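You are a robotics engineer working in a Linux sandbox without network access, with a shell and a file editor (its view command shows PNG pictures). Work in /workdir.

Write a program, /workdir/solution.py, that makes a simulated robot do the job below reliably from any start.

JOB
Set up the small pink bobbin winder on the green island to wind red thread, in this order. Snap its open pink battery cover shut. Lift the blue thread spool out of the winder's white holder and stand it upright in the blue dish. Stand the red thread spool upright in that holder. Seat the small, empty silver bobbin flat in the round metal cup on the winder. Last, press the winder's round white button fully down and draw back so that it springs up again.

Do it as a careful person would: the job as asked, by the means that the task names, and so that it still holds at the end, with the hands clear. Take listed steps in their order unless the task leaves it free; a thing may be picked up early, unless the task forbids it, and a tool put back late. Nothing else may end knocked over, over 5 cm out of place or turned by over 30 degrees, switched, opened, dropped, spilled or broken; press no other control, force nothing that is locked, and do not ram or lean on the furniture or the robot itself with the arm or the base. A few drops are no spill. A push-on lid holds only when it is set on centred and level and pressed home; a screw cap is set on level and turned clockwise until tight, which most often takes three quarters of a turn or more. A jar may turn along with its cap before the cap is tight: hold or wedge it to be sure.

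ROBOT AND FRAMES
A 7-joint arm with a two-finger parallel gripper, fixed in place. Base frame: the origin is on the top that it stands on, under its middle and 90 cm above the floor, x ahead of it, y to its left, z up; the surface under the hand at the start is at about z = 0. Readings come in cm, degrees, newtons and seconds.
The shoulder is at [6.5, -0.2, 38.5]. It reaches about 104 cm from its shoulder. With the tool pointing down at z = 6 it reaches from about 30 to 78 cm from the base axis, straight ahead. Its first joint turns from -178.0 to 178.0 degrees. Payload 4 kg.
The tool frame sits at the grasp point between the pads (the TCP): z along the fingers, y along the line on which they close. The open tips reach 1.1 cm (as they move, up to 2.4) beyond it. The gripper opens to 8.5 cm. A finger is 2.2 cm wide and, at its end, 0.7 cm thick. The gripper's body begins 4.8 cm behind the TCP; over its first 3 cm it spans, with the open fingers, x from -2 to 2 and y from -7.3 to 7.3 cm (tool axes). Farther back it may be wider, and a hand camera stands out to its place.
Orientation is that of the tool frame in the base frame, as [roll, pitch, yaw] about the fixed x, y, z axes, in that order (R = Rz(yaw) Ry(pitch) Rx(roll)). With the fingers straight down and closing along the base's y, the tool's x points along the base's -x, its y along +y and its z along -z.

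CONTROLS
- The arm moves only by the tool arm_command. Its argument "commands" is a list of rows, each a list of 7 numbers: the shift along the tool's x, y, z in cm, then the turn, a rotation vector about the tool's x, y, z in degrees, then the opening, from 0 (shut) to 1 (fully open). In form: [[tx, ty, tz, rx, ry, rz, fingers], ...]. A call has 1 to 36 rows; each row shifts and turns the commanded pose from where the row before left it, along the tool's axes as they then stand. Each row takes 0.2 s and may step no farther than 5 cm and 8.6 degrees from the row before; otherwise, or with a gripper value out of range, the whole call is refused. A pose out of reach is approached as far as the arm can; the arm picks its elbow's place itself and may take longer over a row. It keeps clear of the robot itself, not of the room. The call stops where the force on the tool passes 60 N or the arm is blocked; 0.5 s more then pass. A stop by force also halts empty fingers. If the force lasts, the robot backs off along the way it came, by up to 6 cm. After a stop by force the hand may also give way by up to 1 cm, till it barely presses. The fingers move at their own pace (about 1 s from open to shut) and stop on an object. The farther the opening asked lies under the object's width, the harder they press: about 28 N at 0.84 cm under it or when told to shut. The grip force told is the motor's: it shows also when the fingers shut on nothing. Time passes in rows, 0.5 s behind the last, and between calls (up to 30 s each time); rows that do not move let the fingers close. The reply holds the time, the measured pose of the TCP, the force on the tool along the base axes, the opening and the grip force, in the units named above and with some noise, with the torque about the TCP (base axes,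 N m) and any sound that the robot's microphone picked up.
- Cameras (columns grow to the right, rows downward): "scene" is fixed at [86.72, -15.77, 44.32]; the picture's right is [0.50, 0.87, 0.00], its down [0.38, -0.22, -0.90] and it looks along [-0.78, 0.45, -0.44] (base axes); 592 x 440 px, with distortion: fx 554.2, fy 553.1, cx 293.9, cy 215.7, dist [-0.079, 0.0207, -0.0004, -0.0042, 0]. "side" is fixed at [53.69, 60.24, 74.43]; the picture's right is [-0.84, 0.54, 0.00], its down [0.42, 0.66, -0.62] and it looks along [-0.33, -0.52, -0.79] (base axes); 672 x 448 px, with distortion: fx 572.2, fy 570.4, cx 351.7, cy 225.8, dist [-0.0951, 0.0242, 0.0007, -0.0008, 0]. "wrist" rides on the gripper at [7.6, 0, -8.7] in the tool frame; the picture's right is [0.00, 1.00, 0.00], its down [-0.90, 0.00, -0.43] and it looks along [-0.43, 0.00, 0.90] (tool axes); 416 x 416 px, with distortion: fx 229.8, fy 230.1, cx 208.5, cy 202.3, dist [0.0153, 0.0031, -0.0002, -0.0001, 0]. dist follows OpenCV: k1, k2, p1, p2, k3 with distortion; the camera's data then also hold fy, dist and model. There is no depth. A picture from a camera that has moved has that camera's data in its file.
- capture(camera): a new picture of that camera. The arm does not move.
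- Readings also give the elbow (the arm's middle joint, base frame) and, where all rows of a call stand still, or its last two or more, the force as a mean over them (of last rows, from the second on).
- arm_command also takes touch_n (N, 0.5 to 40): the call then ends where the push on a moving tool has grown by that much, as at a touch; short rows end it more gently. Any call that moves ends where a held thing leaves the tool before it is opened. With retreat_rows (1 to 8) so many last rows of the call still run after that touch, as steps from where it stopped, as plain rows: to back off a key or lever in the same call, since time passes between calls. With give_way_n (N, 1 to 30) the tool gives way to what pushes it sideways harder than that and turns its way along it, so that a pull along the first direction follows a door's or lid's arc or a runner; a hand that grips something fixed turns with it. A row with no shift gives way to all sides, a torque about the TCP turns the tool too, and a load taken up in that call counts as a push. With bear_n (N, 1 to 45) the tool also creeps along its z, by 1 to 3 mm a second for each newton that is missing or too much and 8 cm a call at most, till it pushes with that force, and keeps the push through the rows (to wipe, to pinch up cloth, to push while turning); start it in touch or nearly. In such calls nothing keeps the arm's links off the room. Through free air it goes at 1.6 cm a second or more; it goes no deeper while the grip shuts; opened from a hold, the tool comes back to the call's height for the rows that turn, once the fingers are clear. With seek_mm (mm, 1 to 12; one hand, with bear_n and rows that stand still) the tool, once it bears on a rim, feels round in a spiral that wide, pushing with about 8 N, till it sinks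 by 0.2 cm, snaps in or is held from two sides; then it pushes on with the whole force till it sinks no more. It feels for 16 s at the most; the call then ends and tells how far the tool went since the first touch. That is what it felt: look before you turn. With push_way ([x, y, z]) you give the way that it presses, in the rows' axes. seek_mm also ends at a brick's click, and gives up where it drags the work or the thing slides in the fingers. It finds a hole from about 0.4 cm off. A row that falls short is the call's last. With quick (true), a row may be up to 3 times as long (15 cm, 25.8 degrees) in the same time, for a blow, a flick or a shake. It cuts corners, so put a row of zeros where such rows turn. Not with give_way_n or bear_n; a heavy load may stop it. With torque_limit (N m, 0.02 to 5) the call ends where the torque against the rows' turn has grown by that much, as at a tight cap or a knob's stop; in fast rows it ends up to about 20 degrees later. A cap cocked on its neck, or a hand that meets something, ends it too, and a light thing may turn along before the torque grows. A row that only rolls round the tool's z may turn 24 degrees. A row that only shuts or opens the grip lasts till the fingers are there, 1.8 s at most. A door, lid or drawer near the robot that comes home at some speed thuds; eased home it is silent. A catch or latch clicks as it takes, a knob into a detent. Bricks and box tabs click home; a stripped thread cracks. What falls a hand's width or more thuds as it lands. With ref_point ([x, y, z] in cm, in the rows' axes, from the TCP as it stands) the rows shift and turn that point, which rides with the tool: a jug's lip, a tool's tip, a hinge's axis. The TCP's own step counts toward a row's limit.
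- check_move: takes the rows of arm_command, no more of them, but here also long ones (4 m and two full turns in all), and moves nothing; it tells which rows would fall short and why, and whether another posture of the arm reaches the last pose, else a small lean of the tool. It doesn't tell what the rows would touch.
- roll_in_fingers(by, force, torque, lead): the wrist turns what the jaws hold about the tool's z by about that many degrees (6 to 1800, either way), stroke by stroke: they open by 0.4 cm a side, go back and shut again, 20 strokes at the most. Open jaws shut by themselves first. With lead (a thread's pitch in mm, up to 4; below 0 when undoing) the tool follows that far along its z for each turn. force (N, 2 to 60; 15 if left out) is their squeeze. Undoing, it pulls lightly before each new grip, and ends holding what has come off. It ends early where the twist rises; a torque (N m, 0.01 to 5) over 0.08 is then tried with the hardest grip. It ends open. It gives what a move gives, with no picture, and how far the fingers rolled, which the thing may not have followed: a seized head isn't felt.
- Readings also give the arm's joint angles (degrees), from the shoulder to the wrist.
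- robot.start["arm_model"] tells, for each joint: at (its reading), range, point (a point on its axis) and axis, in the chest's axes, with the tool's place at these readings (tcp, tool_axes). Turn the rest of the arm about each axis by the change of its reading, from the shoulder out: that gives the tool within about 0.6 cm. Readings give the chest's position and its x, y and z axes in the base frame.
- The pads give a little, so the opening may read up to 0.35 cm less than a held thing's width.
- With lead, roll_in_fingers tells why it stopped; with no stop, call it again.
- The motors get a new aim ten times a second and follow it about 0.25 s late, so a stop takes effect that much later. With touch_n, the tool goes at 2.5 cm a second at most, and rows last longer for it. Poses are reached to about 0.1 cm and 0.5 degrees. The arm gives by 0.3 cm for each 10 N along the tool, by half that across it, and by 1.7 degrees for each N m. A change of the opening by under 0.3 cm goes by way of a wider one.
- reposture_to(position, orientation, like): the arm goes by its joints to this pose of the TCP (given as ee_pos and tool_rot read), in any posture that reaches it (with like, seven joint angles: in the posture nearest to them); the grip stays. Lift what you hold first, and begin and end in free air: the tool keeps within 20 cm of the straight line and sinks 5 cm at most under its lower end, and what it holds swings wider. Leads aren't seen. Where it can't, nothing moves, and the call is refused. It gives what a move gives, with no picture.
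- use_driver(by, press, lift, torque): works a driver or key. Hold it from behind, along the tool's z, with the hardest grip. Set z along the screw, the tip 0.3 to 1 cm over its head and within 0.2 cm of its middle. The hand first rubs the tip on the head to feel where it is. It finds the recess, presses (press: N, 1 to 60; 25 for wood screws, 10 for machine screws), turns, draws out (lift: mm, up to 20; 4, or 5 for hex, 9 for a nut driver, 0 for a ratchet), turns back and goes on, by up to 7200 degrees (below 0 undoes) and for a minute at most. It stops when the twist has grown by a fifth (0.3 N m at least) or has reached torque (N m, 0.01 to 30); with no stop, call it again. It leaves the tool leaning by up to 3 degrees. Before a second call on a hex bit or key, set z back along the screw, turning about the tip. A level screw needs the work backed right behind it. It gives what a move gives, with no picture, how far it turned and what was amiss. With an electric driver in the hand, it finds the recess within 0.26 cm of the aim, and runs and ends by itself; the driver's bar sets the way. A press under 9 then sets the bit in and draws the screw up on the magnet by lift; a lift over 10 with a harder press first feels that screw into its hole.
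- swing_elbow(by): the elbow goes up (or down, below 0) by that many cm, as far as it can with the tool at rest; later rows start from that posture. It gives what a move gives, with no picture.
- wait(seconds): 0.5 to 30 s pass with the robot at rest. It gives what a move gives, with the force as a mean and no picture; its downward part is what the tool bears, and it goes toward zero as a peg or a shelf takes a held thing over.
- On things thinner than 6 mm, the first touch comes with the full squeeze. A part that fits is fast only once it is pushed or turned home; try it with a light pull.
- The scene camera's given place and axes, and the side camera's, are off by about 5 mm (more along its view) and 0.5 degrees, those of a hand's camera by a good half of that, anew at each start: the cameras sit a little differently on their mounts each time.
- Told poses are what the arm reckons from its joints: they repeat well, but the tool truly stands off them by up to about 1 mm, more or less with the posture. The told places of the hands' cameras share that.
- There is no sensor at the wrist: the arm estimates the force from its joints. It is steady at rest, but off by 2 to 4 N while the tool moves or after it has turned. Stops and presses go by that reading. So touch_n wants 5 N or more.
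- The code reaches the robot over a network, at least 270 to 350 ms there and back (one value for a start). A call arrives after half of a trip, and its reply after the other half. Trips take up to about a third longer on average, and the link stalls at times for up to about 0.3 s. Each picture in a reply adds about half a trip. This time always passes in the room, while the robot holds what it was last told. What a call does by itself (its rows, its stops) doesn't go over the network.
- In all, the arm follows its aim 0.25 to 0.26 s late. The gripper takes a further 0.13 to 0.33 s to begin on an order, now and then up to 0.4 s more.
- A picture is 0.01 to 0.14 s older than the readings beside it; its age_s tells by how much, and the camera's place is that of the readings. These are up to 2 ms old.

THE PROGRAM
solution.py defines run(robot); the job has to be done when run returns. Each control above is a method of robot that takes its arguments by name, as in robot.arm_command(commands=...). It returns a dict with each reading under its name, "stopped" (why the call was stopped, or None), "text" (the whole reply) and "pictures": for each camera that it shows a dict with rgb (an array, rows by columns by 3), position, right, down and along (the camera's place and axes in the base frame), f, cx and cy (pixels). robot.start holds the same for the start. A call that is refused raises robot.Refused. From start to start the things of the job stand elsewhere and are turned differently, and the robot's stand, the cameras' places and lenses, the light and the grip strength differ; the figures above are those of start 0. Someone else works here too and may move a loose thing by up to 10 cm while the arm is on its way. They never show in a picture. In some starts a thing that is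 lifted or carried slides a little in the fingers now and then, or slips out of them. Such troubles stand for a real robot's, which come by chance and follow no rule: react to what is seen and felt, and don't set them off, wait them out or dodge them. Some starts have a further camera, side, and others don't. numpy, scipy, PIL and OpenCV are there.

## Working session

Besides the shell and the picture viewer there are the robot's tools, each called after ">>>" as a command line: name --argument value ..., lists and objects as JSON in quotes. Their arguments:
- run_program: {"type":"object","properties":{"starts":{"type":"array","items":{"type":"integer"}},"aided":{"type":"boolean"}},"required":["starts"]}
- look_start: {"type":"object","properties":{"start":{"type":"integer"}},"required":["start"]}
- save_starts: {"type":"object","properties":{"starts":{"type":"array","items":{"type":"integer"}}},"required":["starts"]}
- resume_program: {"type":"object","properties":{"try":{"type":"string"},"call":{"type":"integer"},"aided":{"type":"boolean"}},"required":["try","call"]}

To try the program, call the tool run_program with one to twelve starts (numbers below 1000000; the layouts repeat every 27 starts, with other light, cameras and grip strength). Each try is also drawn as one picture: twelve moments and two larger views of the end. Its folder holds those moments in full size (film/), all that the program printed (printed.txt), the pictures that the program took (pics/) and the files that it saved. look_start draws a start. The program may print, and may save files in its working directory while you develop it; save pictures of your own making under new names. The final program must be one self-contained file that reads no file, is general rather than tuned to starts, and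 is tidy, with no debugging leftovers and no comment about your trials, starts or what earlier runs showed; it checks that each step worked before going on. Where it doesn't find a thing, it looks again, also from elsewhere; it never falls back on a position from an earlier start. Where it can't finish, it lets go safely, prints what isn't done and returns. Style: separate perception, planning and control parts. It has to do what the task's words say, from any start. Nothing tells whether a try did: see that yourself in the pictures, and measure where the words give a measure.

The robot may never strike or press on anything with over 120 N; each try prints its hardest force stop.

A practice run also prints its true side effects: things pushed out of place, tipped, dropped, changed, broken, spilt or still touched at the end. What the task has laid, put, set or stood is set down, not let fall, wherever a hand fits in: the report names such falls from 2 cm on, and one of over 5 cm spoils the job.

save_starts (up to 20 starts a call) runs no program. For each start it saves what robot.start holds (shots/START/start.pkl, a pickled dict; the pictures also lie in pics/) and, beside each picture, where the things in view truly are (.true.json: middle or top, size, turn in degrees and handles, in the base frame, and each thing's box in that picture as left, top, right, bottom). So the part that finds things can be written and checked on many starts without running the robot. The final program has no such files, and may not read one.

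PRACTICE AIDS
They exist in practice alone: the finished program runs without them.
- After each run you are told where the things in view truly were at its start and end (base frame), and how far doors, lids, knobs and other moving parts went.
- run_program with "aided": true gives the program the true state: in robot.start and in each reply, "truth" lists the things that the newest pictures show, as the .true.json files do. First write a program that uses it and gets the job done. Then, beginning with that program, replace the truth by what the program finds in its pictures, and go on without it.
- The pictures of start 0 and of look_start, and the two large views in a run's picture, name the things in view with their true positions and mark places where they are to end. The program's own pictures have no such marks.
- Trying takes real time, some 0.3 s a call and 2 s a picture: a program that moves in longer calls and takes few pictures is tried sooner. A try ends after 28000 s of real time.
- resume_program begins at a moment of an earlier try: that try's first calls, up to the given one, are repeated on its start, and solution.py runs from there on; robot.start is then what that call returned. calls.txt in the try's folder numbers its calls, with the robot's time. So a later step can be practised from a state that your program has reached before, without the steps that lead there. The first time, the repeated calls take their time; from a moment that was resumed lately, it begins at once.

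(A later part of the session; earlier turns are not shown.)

```bash
cd /workdir && cat src/p4_control.py
```

```text
# ======================================================================= control

class Setback(Exception):
    """A step went wrong in a way that another try may mend."""


class OutOfReach(Setback):
    """The arm can't get to any pose that would do."""


class Failure(Exception):
    """The job can't be finished."""


def camera_pose(picture):
    axes = np.array([picture['right'], picture['down'], picture['along']], float)
    return np.array(picture['position'], float), Rotation.from_matrix(axes.T)


class Arm:
    """Moves the tool through poses in the base frame and keeps track of the commanded one."""

    def __init__(self, robot):
        self.robot = robot
        self.grip = 1.0
        self.mount = np.zeros(6)
        self.sounds = ''
        self.note(robot.start)
        self.hand = Hand(self.position, bearing(self.position - SHOULDER) + self.reply['joint angles'][6], 0.0)
        self.take_pose_as_it_is()
        place, turn = camera_pose(robot.start['pictures']['wrist'])
        self.tool_in_camera = turn.inv().apply(self.position - place), turn.inv() * self.tool[1]

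    def note(self, reply):
        self.reply = reply
        self.tool = np.array(reply['ee_pos'], float), Rotation.from_euler('xyz', reply['tool_rot'], degrees=True)

    @property
    def position(self):
        return self.tool[0]

    @property
    def opening(self):
        return float(self.reply['opening'])

    def rows(self, hands, step):
        position, rotation = self.aim
        rows = []
        for hand in hands:
            shift, turn = hand.position - position, (rotation.inv() * rotation_of(hand)).as_rotvec(degrees=True)
            count = int(max(np.linalg.norm(shift) / step, np.linalg.norm(turn) / 8.3)) + 1
            for _ in range(count):
                rows.append([float(x) for x in (*rotation.inv().apply(shift / count), *turn / count, self.grip)])
                rotation = rotation * Rotation.from_rotvec(turn / count, degrees=True)
            position = hand.position
        return rows

    def follow(self, hands, step=2.6, touch=None, rest=2):
        """Goes through the poses and tells whether it got to the last without being stopped."""
        rows = self.rows(hands, step) + [[0.0] * 6 + [self.grip]] * rest
        guard = {} if touch is None else {'touch_n': touch}
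        self.sounds = ''
        for first in range(0, len(rows), 36):
            self.note(self.robot.arm_command(commands=rows[first:first + 36], **guard))
            self.sounds += str(self.reply.get('heard') or '')
            if self.reply['stopped']:
                break
        if hands:
            self.hand, self.aim = hands[-1], tool_of(hands[-1])
        position, rotation = self.tool
        astray = np.linalg.norm(position - self.aim[0]) > 1.0 or (rotation.inv() * self.aim[1]).magnitude() > 0.07
        if self.reply['stopped'] or astray:
            self.take_pose_as_it_is()
            return False
        return True

    def take_pose_as_it_is(self):
        _, lean, yaw = self.reply['tool_rot']
        self.hand = Hand(self.position, self.hand.yaw + wrap(yaw - self.hand.yaw), lean)
        self.aim = self.tool

    def shift(self, by, **how):
        return self.follow([self.hand._replace(position=self.hand.position + by)], **how)

    def centre_on(self, point):
        """Takes out the last bit of level error between the measured TCP and a point."""
        for slack in (0.04, 0.07):
            if apart(point, self.position) > slack:
                self.shift(at_height(point - self.position, 0), step=0.5)

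    def open_to(self, width):
        self.grip = min(width / FULL_OPENING, 1.0)
        self.follow([], rest=1)

    def reaches(self, hands):
        ends = hands[::max(len(hands) // 12, 1)] + hands[-1:]
        rows = []
        position, rotation = self.aim
        for hand in ends:
            turn = (rotation.inv() * rotation_of(hand)).as_rotvec(degrees=True)
            rows.append([float(x) for x in (*rotation.inv().apply(hand.position - position), *turn, self.grip)])
            position, rotation = tool_of(hand)
        return 'every row is in reach' in self.robot.check_move(commands=rows)['text']

    def take_up_posture(self, point):
        """Goes over a point with the elbow out to the left, where it can stay low."""
        self.follow([Hand(at_height(self.position, max(self.position[2], 33.0)), self.hand.yaw, 0.0)])
        direction = bearing(point - SHOULDER)
        hand = Hand(at_height(point, 31.0), direction - 90, 0.0)
        try:
            self.note(self.robot.reposture_to(
                position=[float(x) for x in hand.position], orientation=[180.0, 0.0, wrap(hand.yaw)],
                like=[direction + 45, 65.0, 75.0, 100.0, -60.0, 80.0, -30.0]))
        except self.robot.Refused:
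            return False
        self.hand = hand
        self.take_pose_as_it_is()
        return True

    def keep_elbow_low(self, rise):
        """Things may hang over the table, and the forearm has to pass over what stands on it."""
        height = self.reply['elbow'][2]
        if self.position[2] > 12 and (height + max(rise, 0) > 63 or height + min(rise, 0) < 37):
            self.note(self.robot.swing_elbow(by=float(51 - rise / 2 - height)))
            self.take_pose_as_it_is()

    def look(self):
        picture = self.robot.capture(camera='wrist')['pictures']['wrist']
        place, turn = camera_pose(picture)
        self.tool = place + turn.apply(self.tool_in_camera[0]), turn * self.tool_in_camera[1]
        return View(picture, self.tool, self.opening).remounted(self.mount).mask_fingers()


class Job:
    """The steps of the job. Each checks its outcome and can be begun again after a setback."""
    TRIES = 8

    def __init__(self, robot):
        self.robot = robot
        self.arm = Arm(robot)
        self.space = Space()
        self.postured = False
        self.views = []                 # the latest pictures of the wrist camera
        self.winder = self.yaw = None   # the winder, and the hand's yaw for working on it
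        self.dish = self.over_dish = None
        self.part = self.held = None    # the part in the hand, and its pose in the tool frame
        self.on_winder = {}             # parts that are to be taken off the winder, in its frame
        self.last_place = {}
        self.disturbed = set()          # parts that may no longer stand upright on the table
        self.dropped = False
        self.false_leads = []           # where a close look didn't bear out a sighting
        self.bumps = []                 # hand poses on the way to which something was touched

    def carry_out(self, step):
        for _ in range(self.TRIES):
            try:
                return step()
            except Setback as why:
                print(f'Setback: {why}.')
                self.back_off()
        raise Failure('it went wrong too often')

    # ---- Moving.

    def check_hold(self):
        if self.held is not None and self.arm.opening < 2 * self.part.radius - 0.6:
            self.held, self.dropped = None, True
            self.disturbed.add(self.part)
            self.last_place[self.part] = at_height(self.arm.position, 0)
            raise Setback(f'the {self.part.name} slipped out of the fingers')

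    def move(self, hands, **how):
        for leg in legs(self.arm.hand, hands):
            self.arm.keep_elbow_low(elbow_rise(self.arm.hand, leg[-1]))
            arrived = self.arm.follow(leg, **how) or not self.arm.reply['stopped'] and self.arm.follow(leg[-1:], **how)
            if self.arm.reply['stopped']:
                self.bumps.append(hands[-1])
            self.check_hold()
            if not arrived:
                raise Setback(f"the arm didn't get where it was sent ({self.arm.reply['stopped'] or 'out of reach'})")

    def rise_to(self, height):
        if self.arm.position[2] < height - 0.3:
            self.move([self.arm.hand._replace(position=at_height(self.arm.hand.position, height))], step=1.5)

    def come_down_to(self, hand):
        """Straight down, and no further than the first touch."""
        self.move([raised(hand, self.arm.hand.position[2] - hand.position[2]), hand], step=1.0, touch=8)

    def back_off(self):
        """Goes straight up with whatever is held, and lets things come to rest."""
        if self.held is None and self.arm.grip == 0 and self.arm.opening > 0.5:
            self.arm.open_to(self.arm.opening + 1.0)
        self.arm.shift(max(NEAR_HEIGHT - self.arm.position[2], 1.0) * UP, step=1.5, rest=6)
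        self.views = []

    def travel(self, goal):
        points = hand_points(self.arm.opening)
        if self.held is not None:
            points = np.vstack([points, body_of(self.part, self.held)])
        hands = plan_travel(self.space, self.arm.hand, goal, points)
        if hands[-1].position[2] < goal.position[2] + 2:
            return self.move(hands + [goal])
        self.move(hands)
        self.move([goal], step=1.0, touch=12)

    def first_in_reach(self, hands):
        for hand in hands[:30]:
            height = max(self.arm.position[2], hand.position[2], NEAR_HEIGHT)
            if self.arm.reaches(route(self.arm.hand, hand, height) + [hand]):
                return hand
        raise OutOfReach('no pose for this is in reach')

    def ranked(self, options, points, above):
        return rank_by_room(self.space, options, points, self.arm.hand, above, self.bumps)

    # ---- Looking.

    def posts(self, view):
        return [] if self.held is None or view.tool is None else [post_of(self.part, from_frame(view.tool, self.held))]

    def look(self):
        view = self.arm.look()
        self.views = self.views[-4:] + [view]
        return view

    def map_room(self, view, *free):
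        """Adds a view to the map. The bodies given are not to count as being in the way."""
        low = [(body, 0) for body in free]
        if self.winder is not None:
            low.append((np.array([self.winder.at(*c) for c in corners((-5, 5), (-8, 8), (0, 5))]), 8))
        if self.dish is not None:
            low.append((dish_body(self.dish), 6))
        self.space.carve(view, low)

    def look_from_above(self, place, earlier=()):
        self.postured = self.postured or self.arm.take_up_posture(place)
        if self.held is None and self.arm.opening < FULL_OPENING - 0.5:
            self.rise_to(LOOK_HEIGHT)
            self.arm.open_to(FULL_OPENING)
        cameras = [view.position for view in earlier]
        self.travel(self.first_in_reach(plan_looks(self.space, place, self.arm.hand, cameras, self.held is not None)))
        view = self.look()
        self.map_room(view)
        return view

    def fixed_views(self):
        views = [View(self.robot.capture(camera=name)['pictures'][name])
                 for name in self.robot.start['pictures'] if name != 'wrist']
        for view in views:
            self.space.note_table(view)
        return views

    def seek(self, name, sightings_in, last_place=None, enough=0.5):
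        """Follows the best leads, then sweeps the table, till the wrist camera shows a thing well."""
        def on_table(views):
            return [lead for view in views for lead in sightings_in(view) if self.space.is_on_table(lead.place)]

        def worth(lead):
            return lead.score * 0.45 ** sum(apart(lead.place, place) < 6 for place in aims)

        def backing(sighting):
            return max([lead.score for lead in leads if lead.thing is not None and apart(lead.place, sighting.place) < 2.5],
                       default=0.0)

        aims, looks = [], []
        leads = on_table(self.views) + ([] if last_place is None else [Sighting(0.6, last_place, None)])
        middle = next(p for p in (last_place, self.winder and self.winder.centre, 45 * heading(0)) if p is not None)
        for count in range(20):
            if count in (0, 2, 6, 12):
                leads += on_table(self.fixed_views())
            lead = max(leads, key=worth, default=None)
            place = lead.place if lead and worth(lead) > 0.2 else next_unsearched(self.space, aims, middle)
            if place is None:
                break
            try:
                view = self.look_from_above(place, [view for aim, view in looks if apart(aim, place) < 10])
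            except OutOfReach:
                aims += [place] * 3
                continue
            aims.append(place)
            looks.append((place, view))
            found = on_table([view])
            print('seek', name, place.round(), [(round(s.score, 2), round(backing(s), 2), s.place.round(1)) for s in found[:2]])
            for sighting in found[:1]:
                if apart(sighting.place, place) < 12 and sighting.score + min(sighting.score, 0.3 * backing(sighting)) > enough:
                    return sighting.thing, view
            leads += found
        raise Failure(f'the {name} was not found')

    def roomiest(self, options, points, place, views, free=(), above=-np.inf):
        """The best of the options for the hand; looks from further sides while the room is in doubt."""
        least = min(option.cost for option in options)
        while True:
            for view in views:
                self.map_room(view, *free)
            ranked = self.ranked(options, points, above)
            plain = any(ranked[0][0].lean == option.hand.lean for option in options if option.cost == least)
            if len(views) >= 4 or plain and ranked[0][1] >= 1.5:
                print('room', [(round(hand.yaw), hand.lean, round(float(room), 1)) for hand, room in ranked[:4]])
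                return self.first_in_reach([hand for hand, room in ranked if room > -2.0])
            views.append(self.look_from_above(place, views))

    def scout(self, start, goal):
        """Looks over the way along which a part is to be carried, so that it can be carried low."""
        for _ in range(2):
            hand, short = tightest(self.space, route(start, goal, NEAR_HEIGHT + 2), hand_points(3.0))
            if short <= 0:
                return
            self.look_from_above(hand.position, [view for view in self.views if view.position[2] > LOOK_HEIGHT])

    # ---- The winder.

    def find_winder(self, last_place=None):
        winder, view = self.seek('winder', winder_sightings, last_place, 0.5 if self.held is None else 0.4)
        self.yaw = min((wrist_yaw(winder.yaw + side, winder.centre)[0] for side in (-90, 90)),
                       key=lambda yaw: abs(yaw - bearing(winder.centre - SHOULDER) + 60))
        return winder, view

    def survey(self):
        """Finds the winder, and by it how the wrist camera sits on its mount."""
        winder, high = self.find_winder()
        other_side = self.look_from_above(winder.centre, [high])
        turn = 85 if self.arm.hand.yaw > self.yaw else -85
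        hands = [Hand(at_height(winder.centre, NEAR_HEIGHT) - 3 * heading(yaw), yaw, 0.0)
                 for yaw in (self.yaw + turn, self.yaw - turn, self.yaw)]
< truncated lines 327-333 >
...'calibrated', winder.pose.round(2), mount.round(2), round(support, 2))
        if support < 0.6:
            raise Setback("the winder doesn't look as it should")
        self.winder, self.arm.mount = winder, mount
        self.on_winder[BLUE_SPOOL] = into_frame(winder.frame, standing(BLUE_SPOOL, winder.holder))
        self.space.forget_all_but_table()
        self.views = [view.remounted(mount).mask_fingers() for view in [other_side] + views]
        for view in self.views:
            self.map_room(view)

    def over_winder(self, u, v, z=NEAR_HEIGHT):
        return Hand(self.winder.at(u, v, z), self.yaw, 0.0)

    def track_winder(self, view):
        """Brings the winder's place up to date; looks for it anew if it has been moved."""
        winder, support = refit_winder(view, self.winder, self.posts(view))
        if support < 0.6:
            shifted, better = refit_winder(view, self.winder, self.posts(view), loose=True)
            if better > support + 0.1:
                winder, support = shifted, better
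        print('winder', round(support, 2), (winder.pose - self.winder.pose).round(2))
        if support > 0.45:
            self.winder = winder
            return
        self.back_off()
        self.winder, _ = self.find_winder(self.winder.centre)
        raise Setback("the winder wasn't where it had been")

    def shut_cover(self):
        """Pushes the open cover over with the shut fingers, then presses it home."""
        tip = tip_reach(0)
        self.travel(self.over_winder(0.1, -1.3))
        self.track_winder(self.look())
        self.arm.open_to(0)
        self.come_down_to(self.over_winder(0.1, -1.3, 7.3 + tip))
        self.move([self.over_winder(Winder.HINGE_U - 0.7 + 2 * np.sin(a), -1.3, 5.45 + tip + 2 * np.cos(a))
                   for a in np.radians(np.linspace(0, 80, 7))], step=0.3, rest=0)
        clicked = 'click' in self.arm.sounds
        self.move([self.over_winder(3.0, Winder.COVER_V, Winder.COVER_TOP + 1.2 + tip)], step=1.0, rest=0)
        self.arm.shift(-2.1 * UP, step=0.1, touch=12)
        home = clicked or 'click' in self.arm.sounds or self.arm.position[2] - tip < Winder.COVER_TOP + 0.05
        self.rise_to(NEAR_HEIGHT)
        self.arm.open_to(FULL_OPENING)
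        self.move([self.over_winder(5.5, -1.5)], touch=12)
        if not (home and cover_looks_shut(self.look(), self.winder)):
            raise Setback("the cover didn't snap shut")

    def press_button(self):
        """One press starts the winder and lights its lamp; a second would stop it again."""
        self.travel(Hand(at_height(self.winder.button, NEAR_HEIGHT), self.yaw, 0.0))
        self.track_winder(self.look())
        self.arm.open_to(0)
        above = Hand(self.winder.button + (tip_reach(0) + 0.8) * UP, self.yaw, 0.0)
        self.come_down_to(above)
        self.arm.centre_on(above.position)
        self.arm.shift(-2.6 * UP, step=0.1, touch=32)
        clicked = 'click' in self.arm.sounds
        self.rise_to(NEAR_HEIGHT)
        self.arm.open_to(FULL_OPENING)
        self.move([Hand(at_height(self.winder.lamp, NEAR_HEIGHT), self.yaw, 0.0)])
        lit = lamp_is_lit(self.look(), self.winder)
        print('button', clicked, lit)
        if not (clicked or lit):
            raise Setback("the button didn't go down")

    # ---- Picking up.

    def pick_up(self, part, goal):
        """Leaves the part in the hand, held so that the hand can stand it upright at about goal."""
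        if self.held is None:
            if part in self.on_winder:
                pose = from_frame(self.winder.frame, self.on_winder[part])
                hand = self.grasp_on_winder(part, pose)
            else:
                pose, hand = self.find_grasp(part)
            self.scout(hand, goal._replace(lean=max(hand.lean, 0.0)))
            self.last_place[part] = pose.centre
            self.grip(part, facing_away(pose, hand.yaw), hand)
        self.check_grip()

    def grasp_on_winder(self, part, pose):
        if tilt_of(pose) < 10:
            return grasp_at(part, pose, self.yaw, 0.0)
        return self.first_in_reach([hand for hand, _ in self.ranked(grasp_options(part, pose), hand_points(5.0), 10.0)])

    def find_grasp(self, part):
        def sightings_in(view):
            return best_first(s._replace(score=s.score * 0.6 ** sum(apart(s.place, p) < 2 for p in self.false_leads))
                              for s in part_sightings(view, part, self.winder, self.dish, part in self.disturbed))

        self.space.forget_loose_things()
        pose, view = self.seek(part.name, sightings_in, self.last_place.get(part), 0.4 if part in self.disturbed else 0.5)
        self.last_place[part] = pose.centre
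        self.false_leads.append(pose.centre)
        views = [view, self.look_from_above(pose.centre, [view])]
        if part in self.disturbed:
            pose, support = locate_part(views, part, pose.centre, 3.0)
            print('located', pose, support)
            if support < 0.4:
                raise Setback(f"the {part.name} can't be made out")
        if self.winder.covers(pose.centre):
            return pose, self.grasp_on_winder(part, pose)
        options, above = grasp_options(part, pose), -np.inf
        if self.dish is not None and apart(pose.centre, self.dish) < DISH_RADIUS:
            options, above = [option for option in options if option.hand.lean == 0], 7.5
        points = hand_points(2 * part.radius + FINGER_ROOM)
        return pose, self.roomiest(options, points, pose.centre, views, [body_of(part, pose, 0.3)], above)

    def grip(self, part, pose, hand):
        width = 2 * part.radius
        self.arm.open_to(width + FINGER_ROOM)
        self.travel(raised(hand, 8.0 if hand.position[2] < 6 else 6.0))
        view, on_winder = self.look(), self.winder.covers(pose.centre)
        if on_winder:
            self.track_winder(view)
        sighting = follow_part(view, part, pose, by_colour=bool(part.thread) or not on_winder)
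        print('hover', part.name, round(sighting.score, 2), (sighting.place - pose.centre).round(2), round(hand.yaw), hand.lean)
        if sighting.score < 0.3:
            self.give_up_place(part)
            raise Setback(f"the {part.name} isn't where it was")
        self.false_leads = []
        hand = grasp_at(part, sighting.thing, hand.yaw, hand.lean)
        self.come_down_to(hand)
        pose, support = fit_part([self.look()], part, sighting.thing, (0.3, 0.01, 0.1))
        print('pre', round(support, 2), (pose.centre - sighting.place).round(2))
        if support < 0.4:
            raise Setback(f"the {part.name} isn't between the fingers")
        self.arm.centre_on(grasp_at(part, pose, hand.yaw, hand.lean).position)
        self.arm.open_to(0)
        self.give_up_place(part)
        if abs(self.arm.opening - width) > 0.45:
            self.disturbed.add(part)
            raise Setback(f"the fingers didn't close on the {part.name}")
        self.part, self.held = part, held_in(self.arm.tool, pose)
        self.rise_to(self.arm.position[2] + max(CARRY_HEIGHT - body_of(part, pose)[:, 2].min(), 2.0))

    def give_up_place(self, part):
        if self.on_winder.pop(part, None):
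            self.disturbed.add(part)

    def check_grip(self):
        """A new picture. Notes a part that has slid, and takes it anew if it has swung too far."""
        view = self.look()
        held, support = fit_held(view, self.part, self.held)
        print('held', round(support, 2), (held.centre - self.held.centre).round(2), round(upright_lean(held), 1))
        if support > 0.45:
            self.held = held
        if not -20 < upright_lean(self.held) < MOST_LEAN - 2:
            self.put_aside()
            raise Setback(f'the {self.part.name} has to be taken anew')
        return view

    # ---- Setting down.

    def lower_till_touch(self, most):
        """The height of the held part's foot where it, or the hand, comes down on something."""
        touched = not self.arm.shift(-most * UP, step=0.12, touch=5)
        self.check_hold()
        return foot_of(self.part, from_frame(self.arm.tool, self.held))[2] if touched else -np.inf

    def release(self):
        self.held = None
        self.last_place[self.part] = self.arm.position
        self.arm.open_to(2 * self.part.radius + 1.5)
        self.rise_to(NEAR_HEIGHT)

    def put_aside(self):
        """Puts the held part down on open table."""
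        self.rise_to(NEAR_HEIGHT)
        options = aside_options(self.space, self.part, self.held, self.arm.hand)
        hand = self.first_in_reach([hand for hand, _ in self.ranked(options, hand_points(5.0), 0.0)])
        self.travel(raised(hand, 6.0))
        self.come_down_to(raised(hand, 1.5))
        self.lower_till_touch(3.0)
        self.disturbed.add(self.part)
        self.release()

    def seat(self, seat_of, rim):
        """Lowers the held part into a seat of the winder, feeling round if it lands on the rim."""
        def over_seat(height, yaw):
            return placing(self.part, self.held, at_height(seat_of(self.winder), height), yaw)

        try:
            hand = self.first_in_reach([over_seat(CARRY_HEIGHT, self.yaw + turn) for turn in (0, -30, 30, -60, -90)])
        except OutOfReach:
            self.put_aside()
            raise
        self.travel(hand)
        self.track_winder(self.check_grip())
        floor = seat_of(self.winder)[2]
        for offset in ((0, 0), (0, 0), (0.2, 0), (-0.2, 0), (0, 0.2), (0, -0.2)):
            self.move([over_seat(rim + 0.7, hand.yaw)], step=1.0, touch=8)
            self.track_winder(self.check_grip())
            above = over_seat(rim + 0.7, hand.yaw)
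            if abs(above.lean - self.arm.hand.lean) > 1.5:
                self.move([above], step=0.5)
            self.arm.centre_on(above.position + (*offset, 0))
            foot = self.lower_till_touch(rim + 0.7 - floor + 0.9)
            print(self.part.name, 'stopped', (foot_of(self.part, from_frame(self.arm.tool, self.held)) - seat_of(self.winder)).round(2))
            if -0.6 < foot - floor < 0.35 * (rim - floor):
                return self.release()
        self.put_aside()
        raise Setback(f"the {self.part.name} didn't go into its seat")

    def check_seat(self, part, seat):
        """Looks from two sides whether a part stands straight and all the way down in its seat."""
        self.arm.open_to(FULL_OPENING)
        views = []
        for yaw in (self.yaw, self.yaw - 90):
            self.move([Hand(at_height(seat, NEAR_HEIGHT) + 3 * heading(yaw), yaw, 0.0)])
            views.append(self.look())
        seated, pose = judge_seat(views, part, seat)
        if not seated:
            self.disturbed.add(part)
            if pose is not None and self.winder.covers(pose.centre):
                self.on_winder[part] = into_frame(self.winder.frame, pose)
            raise Setback(f"the {part.name} doesn't sit right")

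    def red_spool_to_holder(self):
        self.pick_up(RED_SPOOL, Hand(self.winder.holder, self.yaw, 0.0))
        self.seat(lambda winder: winder.holder, Winder.HOLDER_RIM)
        self.check_seat(RED_SPOOL, self.winder.holder)

    def bobbin_to_cup(self):
        self.pick_up(BOBBIN, Hand(self.winder.cup, self.yaw, 0.0))
        self.seat(lambda winder: winder.cup, Winder.CUP_RIM)
        self.check_seat(BOBBIN, self.winder.cup)

    def find_dish(self):
        """Finds the dish and a hand pose that has room to stand a spool in it."""
        self.space.forget_loose_things()
        self.dish, view = self.seek('dish', lambda view: dish_sightings(view, self.posts(view)), self.dish)
        spool = standing(BLUE_SPOOL, self.dish)
        options = [Option(grasp_at(BLUE_SPOOL, spool, yaw, 0.0), 0.0) for yaw in range(0, 360, 15)]
        hand = self.roomiest(options, hand_points(5.0), self.dish, [view], above=7.5)
        self.over_dish = hand._replace(position=at_height(self.dish, NEAR_HEIGHT))

    def track_dish(self, view):
        found = dish_sightings(view, self.posts(view))
        print('dish', [(round(s.score, 2), (s.place - self.dish).round(2)) for s in found])
        if not found or found[0].score < 0.3 or apart(found[0].place, self.dish) > 2:
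            self.over_dish = None
            raise Setback("the dish isn't where it was")
        self.dish = found[0].thing

    def blue_spool_to_dish(self):
        def over_floor(height):
            return placing(BLUE_SPOOL, self.held, self.dish + height * UP, self.over_dish.yaw)

        if self.over_dish is None:
            self.find_dish()
        self.pick_up(BLUE_SPOOL, self.over_dish)
        self.travel(over_floor(CARRY_HEIGHT - DISH_FLOOR))
        for height in (4.2, 1.2):
            self.track_dish(self.check_grip())
            self.come_down_to(over_floor(height))
        self.track_dish(self.look())
        foot = self.lower_till_touch(2.8)
        print('blue stopped', round(foot - DISH_FLOOR, 2))
        if abs(foot - DISH_FLOOR) > 1.2:
            raise Setback("the blue spool didn't come down on the dish's floor")
        self.release()
        self.check_dish()

    def check_dish(self):
        view = self.look()
        self.track_dish(view)
        sighting = follow_part(view, BLUE_SPOOL, standing(BLUE_SPOOL, self.dish), 3.0)
        print('in dish', round(sighting.score, 2), (sighting.place - self.dish).round(2))
        if sighting.score < 0.4:
            raise Setback("the blue spool doesn't stand in the dish")

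    def make_sure_of_dish(self):
        """Something that was dropped since may have knocked the blue spool over."""
        if self.dropped:
            try:
                self.travel(self.over_dish)
                self.check_dish()
            except Setback:
                self.carry_out(self.blue_spool_to_dish)

    def withdraw(self):
        """Puts down what is still held and lifts the hand clear."""
        try:
            if self.held is not None:
                self.put_aside()
        except Setback:
            if self.held is not None:
                self.arm.shift(-self.arm.position[2] * UP, step=0.4, touch=5)
                self.arm.open_to(2 * self.part.radius + 1.5)
        self.arm.shift(max(24 - self.arm.position[2], 0.0) * UP, step=1.5)


def run(robot):
    job = Job(robot)
    steps = [('find the winder', job.survey),
             ('shut the battery cover', job.shut_cover),
             ('stand the blue spool in the dish', job.blue_spool_to_dish),
             ('stand the red spool in the holder', job.red_spool_to_holder),
             ('seat the bobbin in the cup', job.bobbin_to_cup),
             ('make sure that the blue spool still stands', job.make_sure_of_dish),
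             ('press the button', job.press_button)]
    try:
        while steps:
            job.carry_out(steps[0][1])
            steps.pop(0)
        print('The winder is set up.')
    except (Failure, robot.Refused) as why:
        print(f"Gave up, as {why}. Not done: {', '.join(name for name, _ in steps)}.")
    job.withdraw()
```

```bash
cd /workdir && cat src/p1_shapes.py && sed -n 1,300p src/p2_perception.py
```

```text
# ======================================================================== shapes

# Colour contrasts: weights on red, green and blue. ANY stands for a change of any kind.
LIGHT = np.array([1.0, 1.0, 1.0]) / 3
PINK = np.array([1.0, -2.0, 1.0]) / 1.5
RED = np.array([1.0, -0.5, -0.5])
BLUE = np.array([-0.5, -0.5, 1.0])
YELLOW = -BLUE
ANY = np.zeros(3)

# A loose round part. The pads pinch it so far up from its middle, and the tips reach past that
# point by bite. Turned up by topple degrees from lying, it comes to stand on its end.
Part = namedtuple('Part', 'name radius height thread pinch bite topple')
BLUE_SPOOL = Part('blue spool', 1.43, 5.0, 'blue', 1.0, 1.15, 90.0)
RED_SPOOL = BLUE_SPOOL._replace(name='red spool', thread='red')
BOBBIN = Part('bobbin', 1.0, 1.2, None, 0.3, 0.35, 65.0)

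# Where a part is: its middle and the way its axis points.
Pose = namedtuple('Pose', 'centre axis')

DISH_RADIUS, DISH_HEIGHT, DISH_FLOOR = 5.85, 3.6, 0.4
SHOULDER = np.array([6.5, 0.0, 38.5])
FULL_OPENING = 8.5


def standing(part, foot):
    return Pose(foot + UP * part.height / 2, UP)


def foot_of(part, pose):
    return pose.centre - pose.axis * part.height / 2


def body_of(part, pose, margin=0.0):
    """The corners of a convex body round a part."""
    rim = (part.radius + margin) * spokes(pose.axis, 16)
    return np.vstack([pose.centre + side * (part.height / 2 + margin) * pose.axis + rim for side in (-1, 1)])


def from_frame(frame, pose):
    position, rotation = frame
    return Pose(position + rotation.apply(pose.centre), rotation.apply(pose.axis))


def into_frame(frame, pose):
    position, rotation = frame
    return Pose(rotation.inv().apply(pose.centre - position), rotation.inv().apply(pose.axis))


def tilt_of(pose):
    return float(np.degrees(np.arccos(np.clip(abs(pose.axis[2]), 0, 1))))


class Winder:
    """The winder's layout: u runs across it toward the cover, v along it toward the cup."""
    HALF_U, HALF_V, TOP, ROUNDING = 4.5, 7.5, 3.6, 0.7
    HOLDER_RIM, CUP_RIM = 5.1, 4.6
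    HINGE_U, COVER_V, COVER_TOP = 1.4, -3.0, 5.4

    def __init__(self, x, y, yaw):
        self.pose = np.array([x, y, yaw], float)
        self.yaw = float(yaw)
        self.centre = np.array([x, y, 0.0])
        self.frame = self.centre, Rotation.from_euler('z', yaw, degrees=True)
        self.u, self.v = heading(yaw), heading(yaw + 90)
        self.holder = self.at(-1.8, -4.5, self.TOP)
        self.cup = self.at(-1.8, 4.5, 4.1)
        self.button = self.at(2.4, 4.8, 4.1)
        self.lamp = self.at(2.6, 1.6, 3.65)

    def at(self, u, v, z):
        return self.centre + u * self.u + v * self.v + z * UP

    def covers(self, points, margin=0.0):
        d = np.asarray(points) - self.centre
        return (abs(d @ self.u) < self.HALF_U + margin) & (abs(d @ self.v) < self.HALF_V + margin)


def tip_reach(opening):
    """How far the finger tips stand out beyond the TCP; the fingers swing on links."""
    return float(np.sqrt(5.715 ** 2 - (opening / 2 - 0.6) ** 2) - 3.293)


def corners(xs, ys, zs):
    return np.array([[x, y, z] for x in xs for y in ys for z in zs], float)


def finger_hulls(opening):
    """Convex pieces of the fingers as the wrist camera sees them, in the tool frame."""
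    tip, y = tip_reach(opening), opening / 2
    one = [corners((-0.85, 0.85), (y, y + 0.75), (tip, tip - 3.9)),
           np.vstack([corners((-0.7, 0.7), (y + 0.5, y + 1.4), (tip - 0.5,)),
                      corners((-0.9, 0.9), (y + 0.5, y + 1.9), (tip - 3.9,))]),
           np.vstack([corners((-1.3, 1.3), (y + 0.05, y + 2.0), (tip - 4.2,)),
                      corners((-1.5, 1.5), (0.7 * y, y / 2 + 4.0), (-7.5,))]),
           np.vstack([corners((-1.1, 1.1), (y + 1.8, y + 3.8), (tip - 4.5,)),
                      corners((-1.1, 1.1), (2.0, y / 2 + 6.8), (-8.0,))])]
    return one + [hull * (1, -1, 1) for hull in one] + [corners((-3.0, 2.0), (-3, 3), (-6.2, -8.0))]


# ==================================================================== perception

class View:
    """A picture with its camera, its colour classes and the pixels that the fingers hide."""

    def __init__(self, picture, tool=None, opening=None):
        self.rgb = np.asarray(picture['rgb'], np.float32)
        self.told = (np.array(picture['position'], float),
                     np.array([picture['right'], picture['down'], picture['along']], float))
        self.position, self.axes = self.told
        self.matrix = np.array([[picture['f'], 0, picture['cx']],
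                                [0, picture.get('fy', picture['f']), picture['cy']], [0, 0, 1.0]])
        self.distortion = np.array(picture.get('dist', np.zeros(5)), float)
        self.tool, self.opening = tool, opening
        self.hand = np.zeros(self.rgb.shape[:2], np.uint8)
        self.colours = colour_classes(self.rgb)

    @cached_property
    def oddness(self):
        """How far each pixel differs from the ground around it, from 0 to 1; shadows count little."""
        ground = cv2.medianBlur(self.rgb.astype(np.uint8), 61)
        ratio = np.log((cv2.GaussianBlur(self.rgb, (0, 0), 0.8) + 20) / (ground + np.float32(20)))
        light = ratio.mean(axis=2)
        tint = np.linalg.norm(ratio - light[..., None], axis=2)
        return np.clip(np.hypot(light / np.where(light > 0, 0.25, 0.6), tint / 0.1) - 0.35, 0, 1).astype(np.float32)

    def remounted(self, mount):
        """The same view with the camera shifted and turned along its own axes."""
        view = copy.copy(self)
        position, axes = self.told
        view.position = position + mount[:3] @ axes
        view.axes = Rotation.from_rotvec(mount[3:], degrees=True).as_matrix() @ axes
        return view

    def mask_fingers(self):
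        position, rotation = self.tool
        self.hand = self.shape(*[position + rotation.apply(h) for h in finger_hulls(self.opening)])
        return self

    def project(self, points):
        q = (np.asarray(points, float) - self.position) @ self.axes.T
        depth = np.maximum(q[..., 2], 0.3)
        x, y = np.clip(q[..., 0] / depth, -9, 9), np.clip(q[..., 1] / depth, -9, 9)
        k1, k2, p1, p2, k3 = self.distortion
        r2 = np.minimum(x * x + y * y, 2.0)
        gain = 1 + r2 * (k1 + r2 * (k2 + r2 * k3))
        bent = np.stack([x * gain + 2 * p1 * x * y + p2 * (r2 + 2 * x * x),
                         y * gain + 2 * p2 * x * y + p1 * (r2 + 2 * y * y)], -1)
        return bent * np.diag(self.matrix)[:2] + self.matrix[:2, 2]

    def on_plane(self, pixel, z):
        """Where a pixel's ray meets the height z; very far off for a ray that doesn't."""
        flat = cv2.undistortPoints(np.array(pixel, float).reshape(1, 1, 2), self.matrix, self.distortion)
        ray = np.append(flat[0, 0], 1.0) @ self.axes
        return self.position + ray * (z - self.position[2]) / min(ray[2], -1e-3)

    def scale(self, point):
        """Pixels for each cm at a point."""
        return self.matrix[0, 0] / max((point - self.position) @ self.axes[2], 1.0)

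    def shape(self, *hulls):
        """The pixels that these convex bodies cover."""
        mask = np.zeros(self.rgb.shape[:2], np.uint8)
        for hull in hulls:
            cv2.fillConvexPoly(mask, cv2.convexHull(np.round(self.project(hull)).astype(np.int32)), 1)
        return mask

    def shows(self, points):
        """Which points are in the picture and clear of the fingers."""
        return sample(self.hand, self.project(np.atleast_2d(points))[None], 1)[0] == 0

    def share(self, colour, points):
        """The share of the visible ones among these points that have this colour."""
        seen = self.shows(points)
        return float(sample(self.colours[colour], self.project(points)[None])[0][seen].sum() / max(seen.sum(), 1))


def sample(image, pixels, outside=0):
    """The image's values at a table of pixel places."""
    return cv2.remap(image, pixels.astype(np.float32), None, cv2.INTER_LINEAR, borderValue=outside)


def colour_classes(rgb):
    """Masks of wood, pink, red and blue. The wooden top, warmer than the floor, is the reference."""
    r, g, b = np.moveaxis(cv2.GaussianBlur(rgb, (0, 0), 0.8), -1, 0)
    total = r + g + b + 12.0
    pinkness, warmth = (r + b - 2 * g) / total, (r - b) / total
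    likely = (total > 330) & (abs(pinkness + 0.025) < 0.04) & (warmth > 0.035) & (warmth < 0.22)
    usual = (-0.026, 0.1, 560.0)
    if likely.sum() > 2000:
        likely &= warmth > np.percentile(warmth[likely], 85) - 0.055
        usual = [np.median(channel[likely]) for channel in (pinkness, warmth, total)]
    pinkness, warmth, light = pinkness - usual[0], warmth - usual[1], total / usual[2]
    masks = dict(
        wood=(abs(pinkness) < 0.03) & (warmth > -0.055) & (warmth < 0.13) & (light > 0.25),
        pink=(pinkness > 0.042) & (pinkness < 0.22) & (warmth > -0.11) & (warmth < 0.14) & (light > 0.4),
        red=(pinkness > 0.22) & (warmth > 0.14),
        blue=(warmth < -0.22) & (b > 25))
    return {name: mask.astype(np.uint8) for name, mask in masks.items()}


def blobs(view, mask, z, least, most):
    """Patches of a mask within the arm's reach: their middles at height z and areas in cm^2."""
    _, _, stats, middles = cv2.connectedComponentsWithStats(mask & (1 - view.hand))
    found = []
    for pixels, middle in zip(stats[1:, cv2.CC_STAT_AREA], middles[1:]):
        if pixels >= 6:
            point = view.on_plane(middle, z)
            area = pixels / view.scale(point) ** 2
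            if least < area < most and within_reach(point):
                found.append((point, area))
    return sorted(found, key=lambda blob: -blob[1])


def within_reach(point):
    return 17 < apart(point, (0, 0)) < 88 and point[0] > -35


# ---- Outlines: points on a thing's edges, each with the contrast that falls off outward.

Outline = namedtuple('Outline', 'points tangents outward contrast visible')


def joined(*outlines):
    return Outline(*[np.concatenate(field) for field in zip(*outlines)])


def circle(view, centre, axis, radius, contrast, half=None, count=32):
    """A circle, or its half that is 'near' to the camera or 'far' from it."""
    outward = spokes(axis, count)
    points = centre + radius * outward
    facing = np.sum(outward * unit(view.position - points), axis=1)
    visible = {None: np.ones(count, bool), 'near': facing > 0.03, 'far': facing < 0}[half]
    across = outward - axis if half == 'near' else outward
    return Outline(points, np.cross(axis, outward), across, np.tile(contrast, (count, 1)), visible)


def flank(view, start, end, radius, side, contrast, count):
    """The silhouette line of a rod on one of its sides."""
    along = unit(end - start)
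    toward = np.cross(np.cross(along, view.position - start), along)
    across = unit(np.cross(along, toward))
    sine = min(radius / np.linalg.norm(toward), 1.0)
    outward = sine * unit(toward) + np.sqrt(1 - sine ** 2) * across * np.sign(across @ side)
    points = np.linspace(start, end, count) + radius * outward
    return Outline(points, *[np.tile(v, (count, 1)) for v in (along, outward, contrast)], np.ones(count, bool))


def without_hidden(view, outline, posts):
    """Drops the points behind upright cylinders, each given as foot, radius and height."""
    rays = view.position - outline.points
    visible = outline.visible.copy()
    for foot, radius, height in posts:
        offset = foot - outline.points
        enter, leave = np.maximum(offset[:, 2] / rays[:, 2], 0), (offset[:, 2] + height) / rays[:, 2]
        nearest = np.sum(offset[:, :2] * rays[:, :2], axis=1) / (np.sum(rays[:, :2] ** 2, axis=1) + 1e-9)
        nearest = np.clip(nearest, enter, np.maximum(enter, leave))
        gap = np.linalg.norm((offset - nearest[:, None] * rays)[:, :2], axis=1)
        visible &= (leave <= enter) | (gap > radius)
    return outline._replace(visible=visible)


def winder_outline(view, winder, posts=()):
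    sides = []
    for normal, along, depth, length in ((winder.u, winder.v, winder.HALF_U, winder.HALF_V),
                                         (winder.v, winder.u, winder.HALF_V, winder.HALF_U)):
        for outward in (normal, -normal):
            wall_seen = (view.position - winder.centre) @ outward > depth
            radius, z = (0.1, 0.1) if wall_seen else (winder.ROUNDING, winder.TOP - winder.ROUNDING)
            middle, half = winder.centre + (depth - radius) * outward + z * UP, (length - 1) * along
            sides.append(flank(view, middle - half, middle + half, radius, outward, PINK, int(3 * length)))
    rim = at_height(winder.holder, winder.HOLDER_RIM)
    low = joined(*sides,
                 circle(view, rim, UP, 2.14, -PINK, 'far', 48),
                 circle(view, rim, UP, 1.7, -LIGHT, 'far', 48),
                 circle(view, winder.holder, UP, 2.14, -PINK, 'near', 48),
                 circle(view, at_height(winder.cup, winder.CUP_RIM), UP, 1.6, -PINK, count=48),
                 circle(view, at_height(winder.button, winder.TOP), UP, 1.29, -LIGHT, 'near'),
                 circle(view, at_height(winder.button, 3.9), UP, 1.29, -LIGHT, 'far'),
                 circle(view, winder.lamp, UP, 0.25, -LIGHT, count=10))
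    cover = [(winder.at(2.7, winder.COVER_V + v, winder.TOP), 1.5, 1.8) for v in (-1.9, 0, 1.9)]
    low = without_hidden(view, low, cover + [(at_height(winder.button, 3.9), 1.15, 0.15)])
    return without_hidden(view, joined(low, circle(view, winder.button, UP, 1.05, LIGHT, 'far')), posts)


def dish_outline(view, centre, posts):
    return without_hidden(view, circle(view, at_height(centre, DISH_HEIGHT), UP, DISH_RADIUS, BLUE, count=72), posts)


def axis_toward(view, pose):
    return pose.axis if pose.axis @ (view.position - pose.centre) >= 0 else -pose.axis


def part_outline(view, part, pose):
    axis = axis_toward(view, pose)
    top, foot = pose.centre + axis * part.height / 2, pose.centre - axis * part.height / 2
    if part.thread is None:
        return joined(circle(view, top, axis, part.radius, ANY, count=40),
                      circle(view, foot + 0.15 * axis, axis, part.radius - 0.02, ANY, 'near', 20))
    thread = RED if part.thread == 'red' else BLUE
    facing = axis @ unit(view.position - top)
    label = joined(circle(view, top, axis, 0.3, -LIGHT, count=20), circle(view, top, axis, 1.3, YELLOW, 'near'))
    side = np.cross(axis, view.position - pose.centre)
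    flanks = joined(*[flank(view, foot + 0.5 * axis, top - 0.6 * axis, 1.27, s * side, thread, 12) for s in (-1, 1)])
    clear_of_flange = ((top - flanks.points) @ axis) * np.sqrt(1 - facing ** 2) > 0.9 * facing
    return joined(label._replace(visible=label.visible & (facing > 0.3)),
                  flanks._replace(visible=clear_of_flange),
                  circle(view, top - 0.33 * axis, axis, 1.46, LIGHT, 'near'),
                  circle(view, foot + 0.35 * axis, axis, 1.27, -LIGHT, 'near'))


def post_of(part, pose):
    """An upright cylinder that stands for a part where it hides other things."""
    return foot_of(part, pose), part.radius + 0.2, part.height


# ---- Matching outlines to pictures.

def image_normals(view, outline):
    pixels = view.project(outline.points)
    tangents = unit(view.project(outline.points + 0.02 * outline.tangents) - pixels)
    normals = tangents[:, ::-1] * (1, -1)
    outward = view.project(outline.points + 0.02 * outline.outward) - pixels
    return pixels, normals * np.sign(np.sum(normals * outward, axis=1, keepdims=True))


def edge_strength(step, contrast):
    """The size of colour steps (points by places by colours) in each point's contrast."""
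    return np.where(contrast.any(axis=1)[:, None], np.einsum('npc,nc->np', step, contrast),
                    np.linalg.norm(step, axis=2) / 1.7)


def nearest_edges(view, outline, reach):
    """Searches across the outline: the edges' places, normals and weights, and what is in sight."""
    pixels, normals = image_normals(view, outline)
    offsets = np.arange(-reach - 1.5, reach + 1.6, 0.5)
    lines = pixels[:, None] + offsets[:, None] * normals[:, None]
    along = (normals[:, ::-1] * (1, -1))[:, None]
    profile = sum(sample(view.rgb, lines + k * along) for k in (-1, 0, 1)) / 3
    strength = edge_strength(profile[:, :-4] - profile[:, 4:], outline.contrast)
    before, middle, after, offsets = strength[:, :-2], strength[:, 1:-1], strength[:, 2:], offsets[3:-3]
    peaks = middle * ((middle >= before) & (middle > after) & (middle > 8))
    best = np.arange(len(pixels)), np.argmax(peaks * np.exp(-0.5 * (offsets / reach) ** 2), axis=1)
    bend = np.minimum(before[best] - 2 * middle[best] + after[best], -1e-6)
    near_fingers = sample(view.hand, pixels[:, None] + np.array([[-2.0], [0.0], [2.0]]) * normals[:, None], 1)
    in_sight = outline.visible & ~near_fingers.any(axis=1)
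    weights = np.minimum(peaks[best] / 25, 1) * in_sight
    shift = np.where(weights > 0, offsets[best[1]] + 0.25 * (before[best] - after[best]) / bend, 0)
    return pixels + shift[:, None] * normals, normals, weights, in_sight


def fit(model, prior, spread, reaches=(4, 3, 2, 2), tolerance=1.0):
    """Robustly fits the values of model(values) -> [(view, outline), ...] to the pictures' edges.

    Gives the values and their support: the share of the outline that lies on an edge.
    """
    prior, stiffness = np.array(prior, float), np.array(spread, float) ** -2
    values = prior.copy()
    for reach in reaches:
        matches = [nearest_edges(view, outline, reach) for view, outline in model(values)]
        edges, normals, weights, in_sight = [np.concatenate(field) for field in zip(*matches)]

        def misses(at):
            pixels = np.concatenate([view.project(outline.points) for view, outline in model(at)])
            return np.sum(normals * (pixels - edges), axis=1)

        now = misses(values)
        slopes = np.stack([(misses(values + 1e-3 * e) - now) / 1e-3 for e in np.eye(len(values))], axis=1)
        slopes[np.abs(slopes).max(axis=1) > 300] = 0
        change = np.zeros(len(values))
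        for width in reach / np.array([2.0, 3.0, 4.0, 4.0, 4.0]):
            miss = now + slopes @ change
            trust = weights / (1 + (miss / width) ** 2) ** 2
            change -= np.linalg.solve((slopes.T * trust) @ slopes + np.diag(stiffness),
                                      slopes.T @ (trust * miss) + stiffness * (values + change - prior))
        values = values + change
    on_edge = (weights > 0) & (np.abs(now + slopes @ change) < tolerance)
    return values, float(on_edge.sum() / max(in_sight.sum(), 20))


def scan(view, outline, anchor, span):
    """Slides an outline over the picture by up to span cm: the best score and the anchor's place."""
    pixels, normals = [field[outline.visible] for field in image_normals(view, outline)]
    if len(pixels) < 8:
        return 0.0, anchor
    reach = span * view.scale(anchor)
    steps = np.linspace(-reach, reach, min(2 * int(reach / 1.2) + 1, 61))
    shifts = np.stack(np.meshgrid(steps, steps), -1).reshape(1, -1, 2)
    gap = max(1.3, 0.8 * reach / 30) * normals[:, None]
    places = pixels[:, None] + shifts
    step = sample(view.rgb, places - gap) - sample(view.rgb, places + gap)
    in_sight = (sample(view.hand, places - gap, 1) | sample(view.hand, places + gap, 1)) == 0
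    votes = np.clip(edge_strength(step, outline.contrast[outline.visible]) / 25, -0.5, 1) * in_sight
    scores = votes.sum(axis=0) / np.maximum(in_sight.sum(axis=0), 0.7 * len(pixels))
    best = int(np.argmax(scores))
    return float(scores[best]), view.on_plane(view.project(anchor) + shifts[0, best], anchor[2])


# ---- What a picture shows of a thing: a score from 0 to 1, a place, and the thing as fitted.
```

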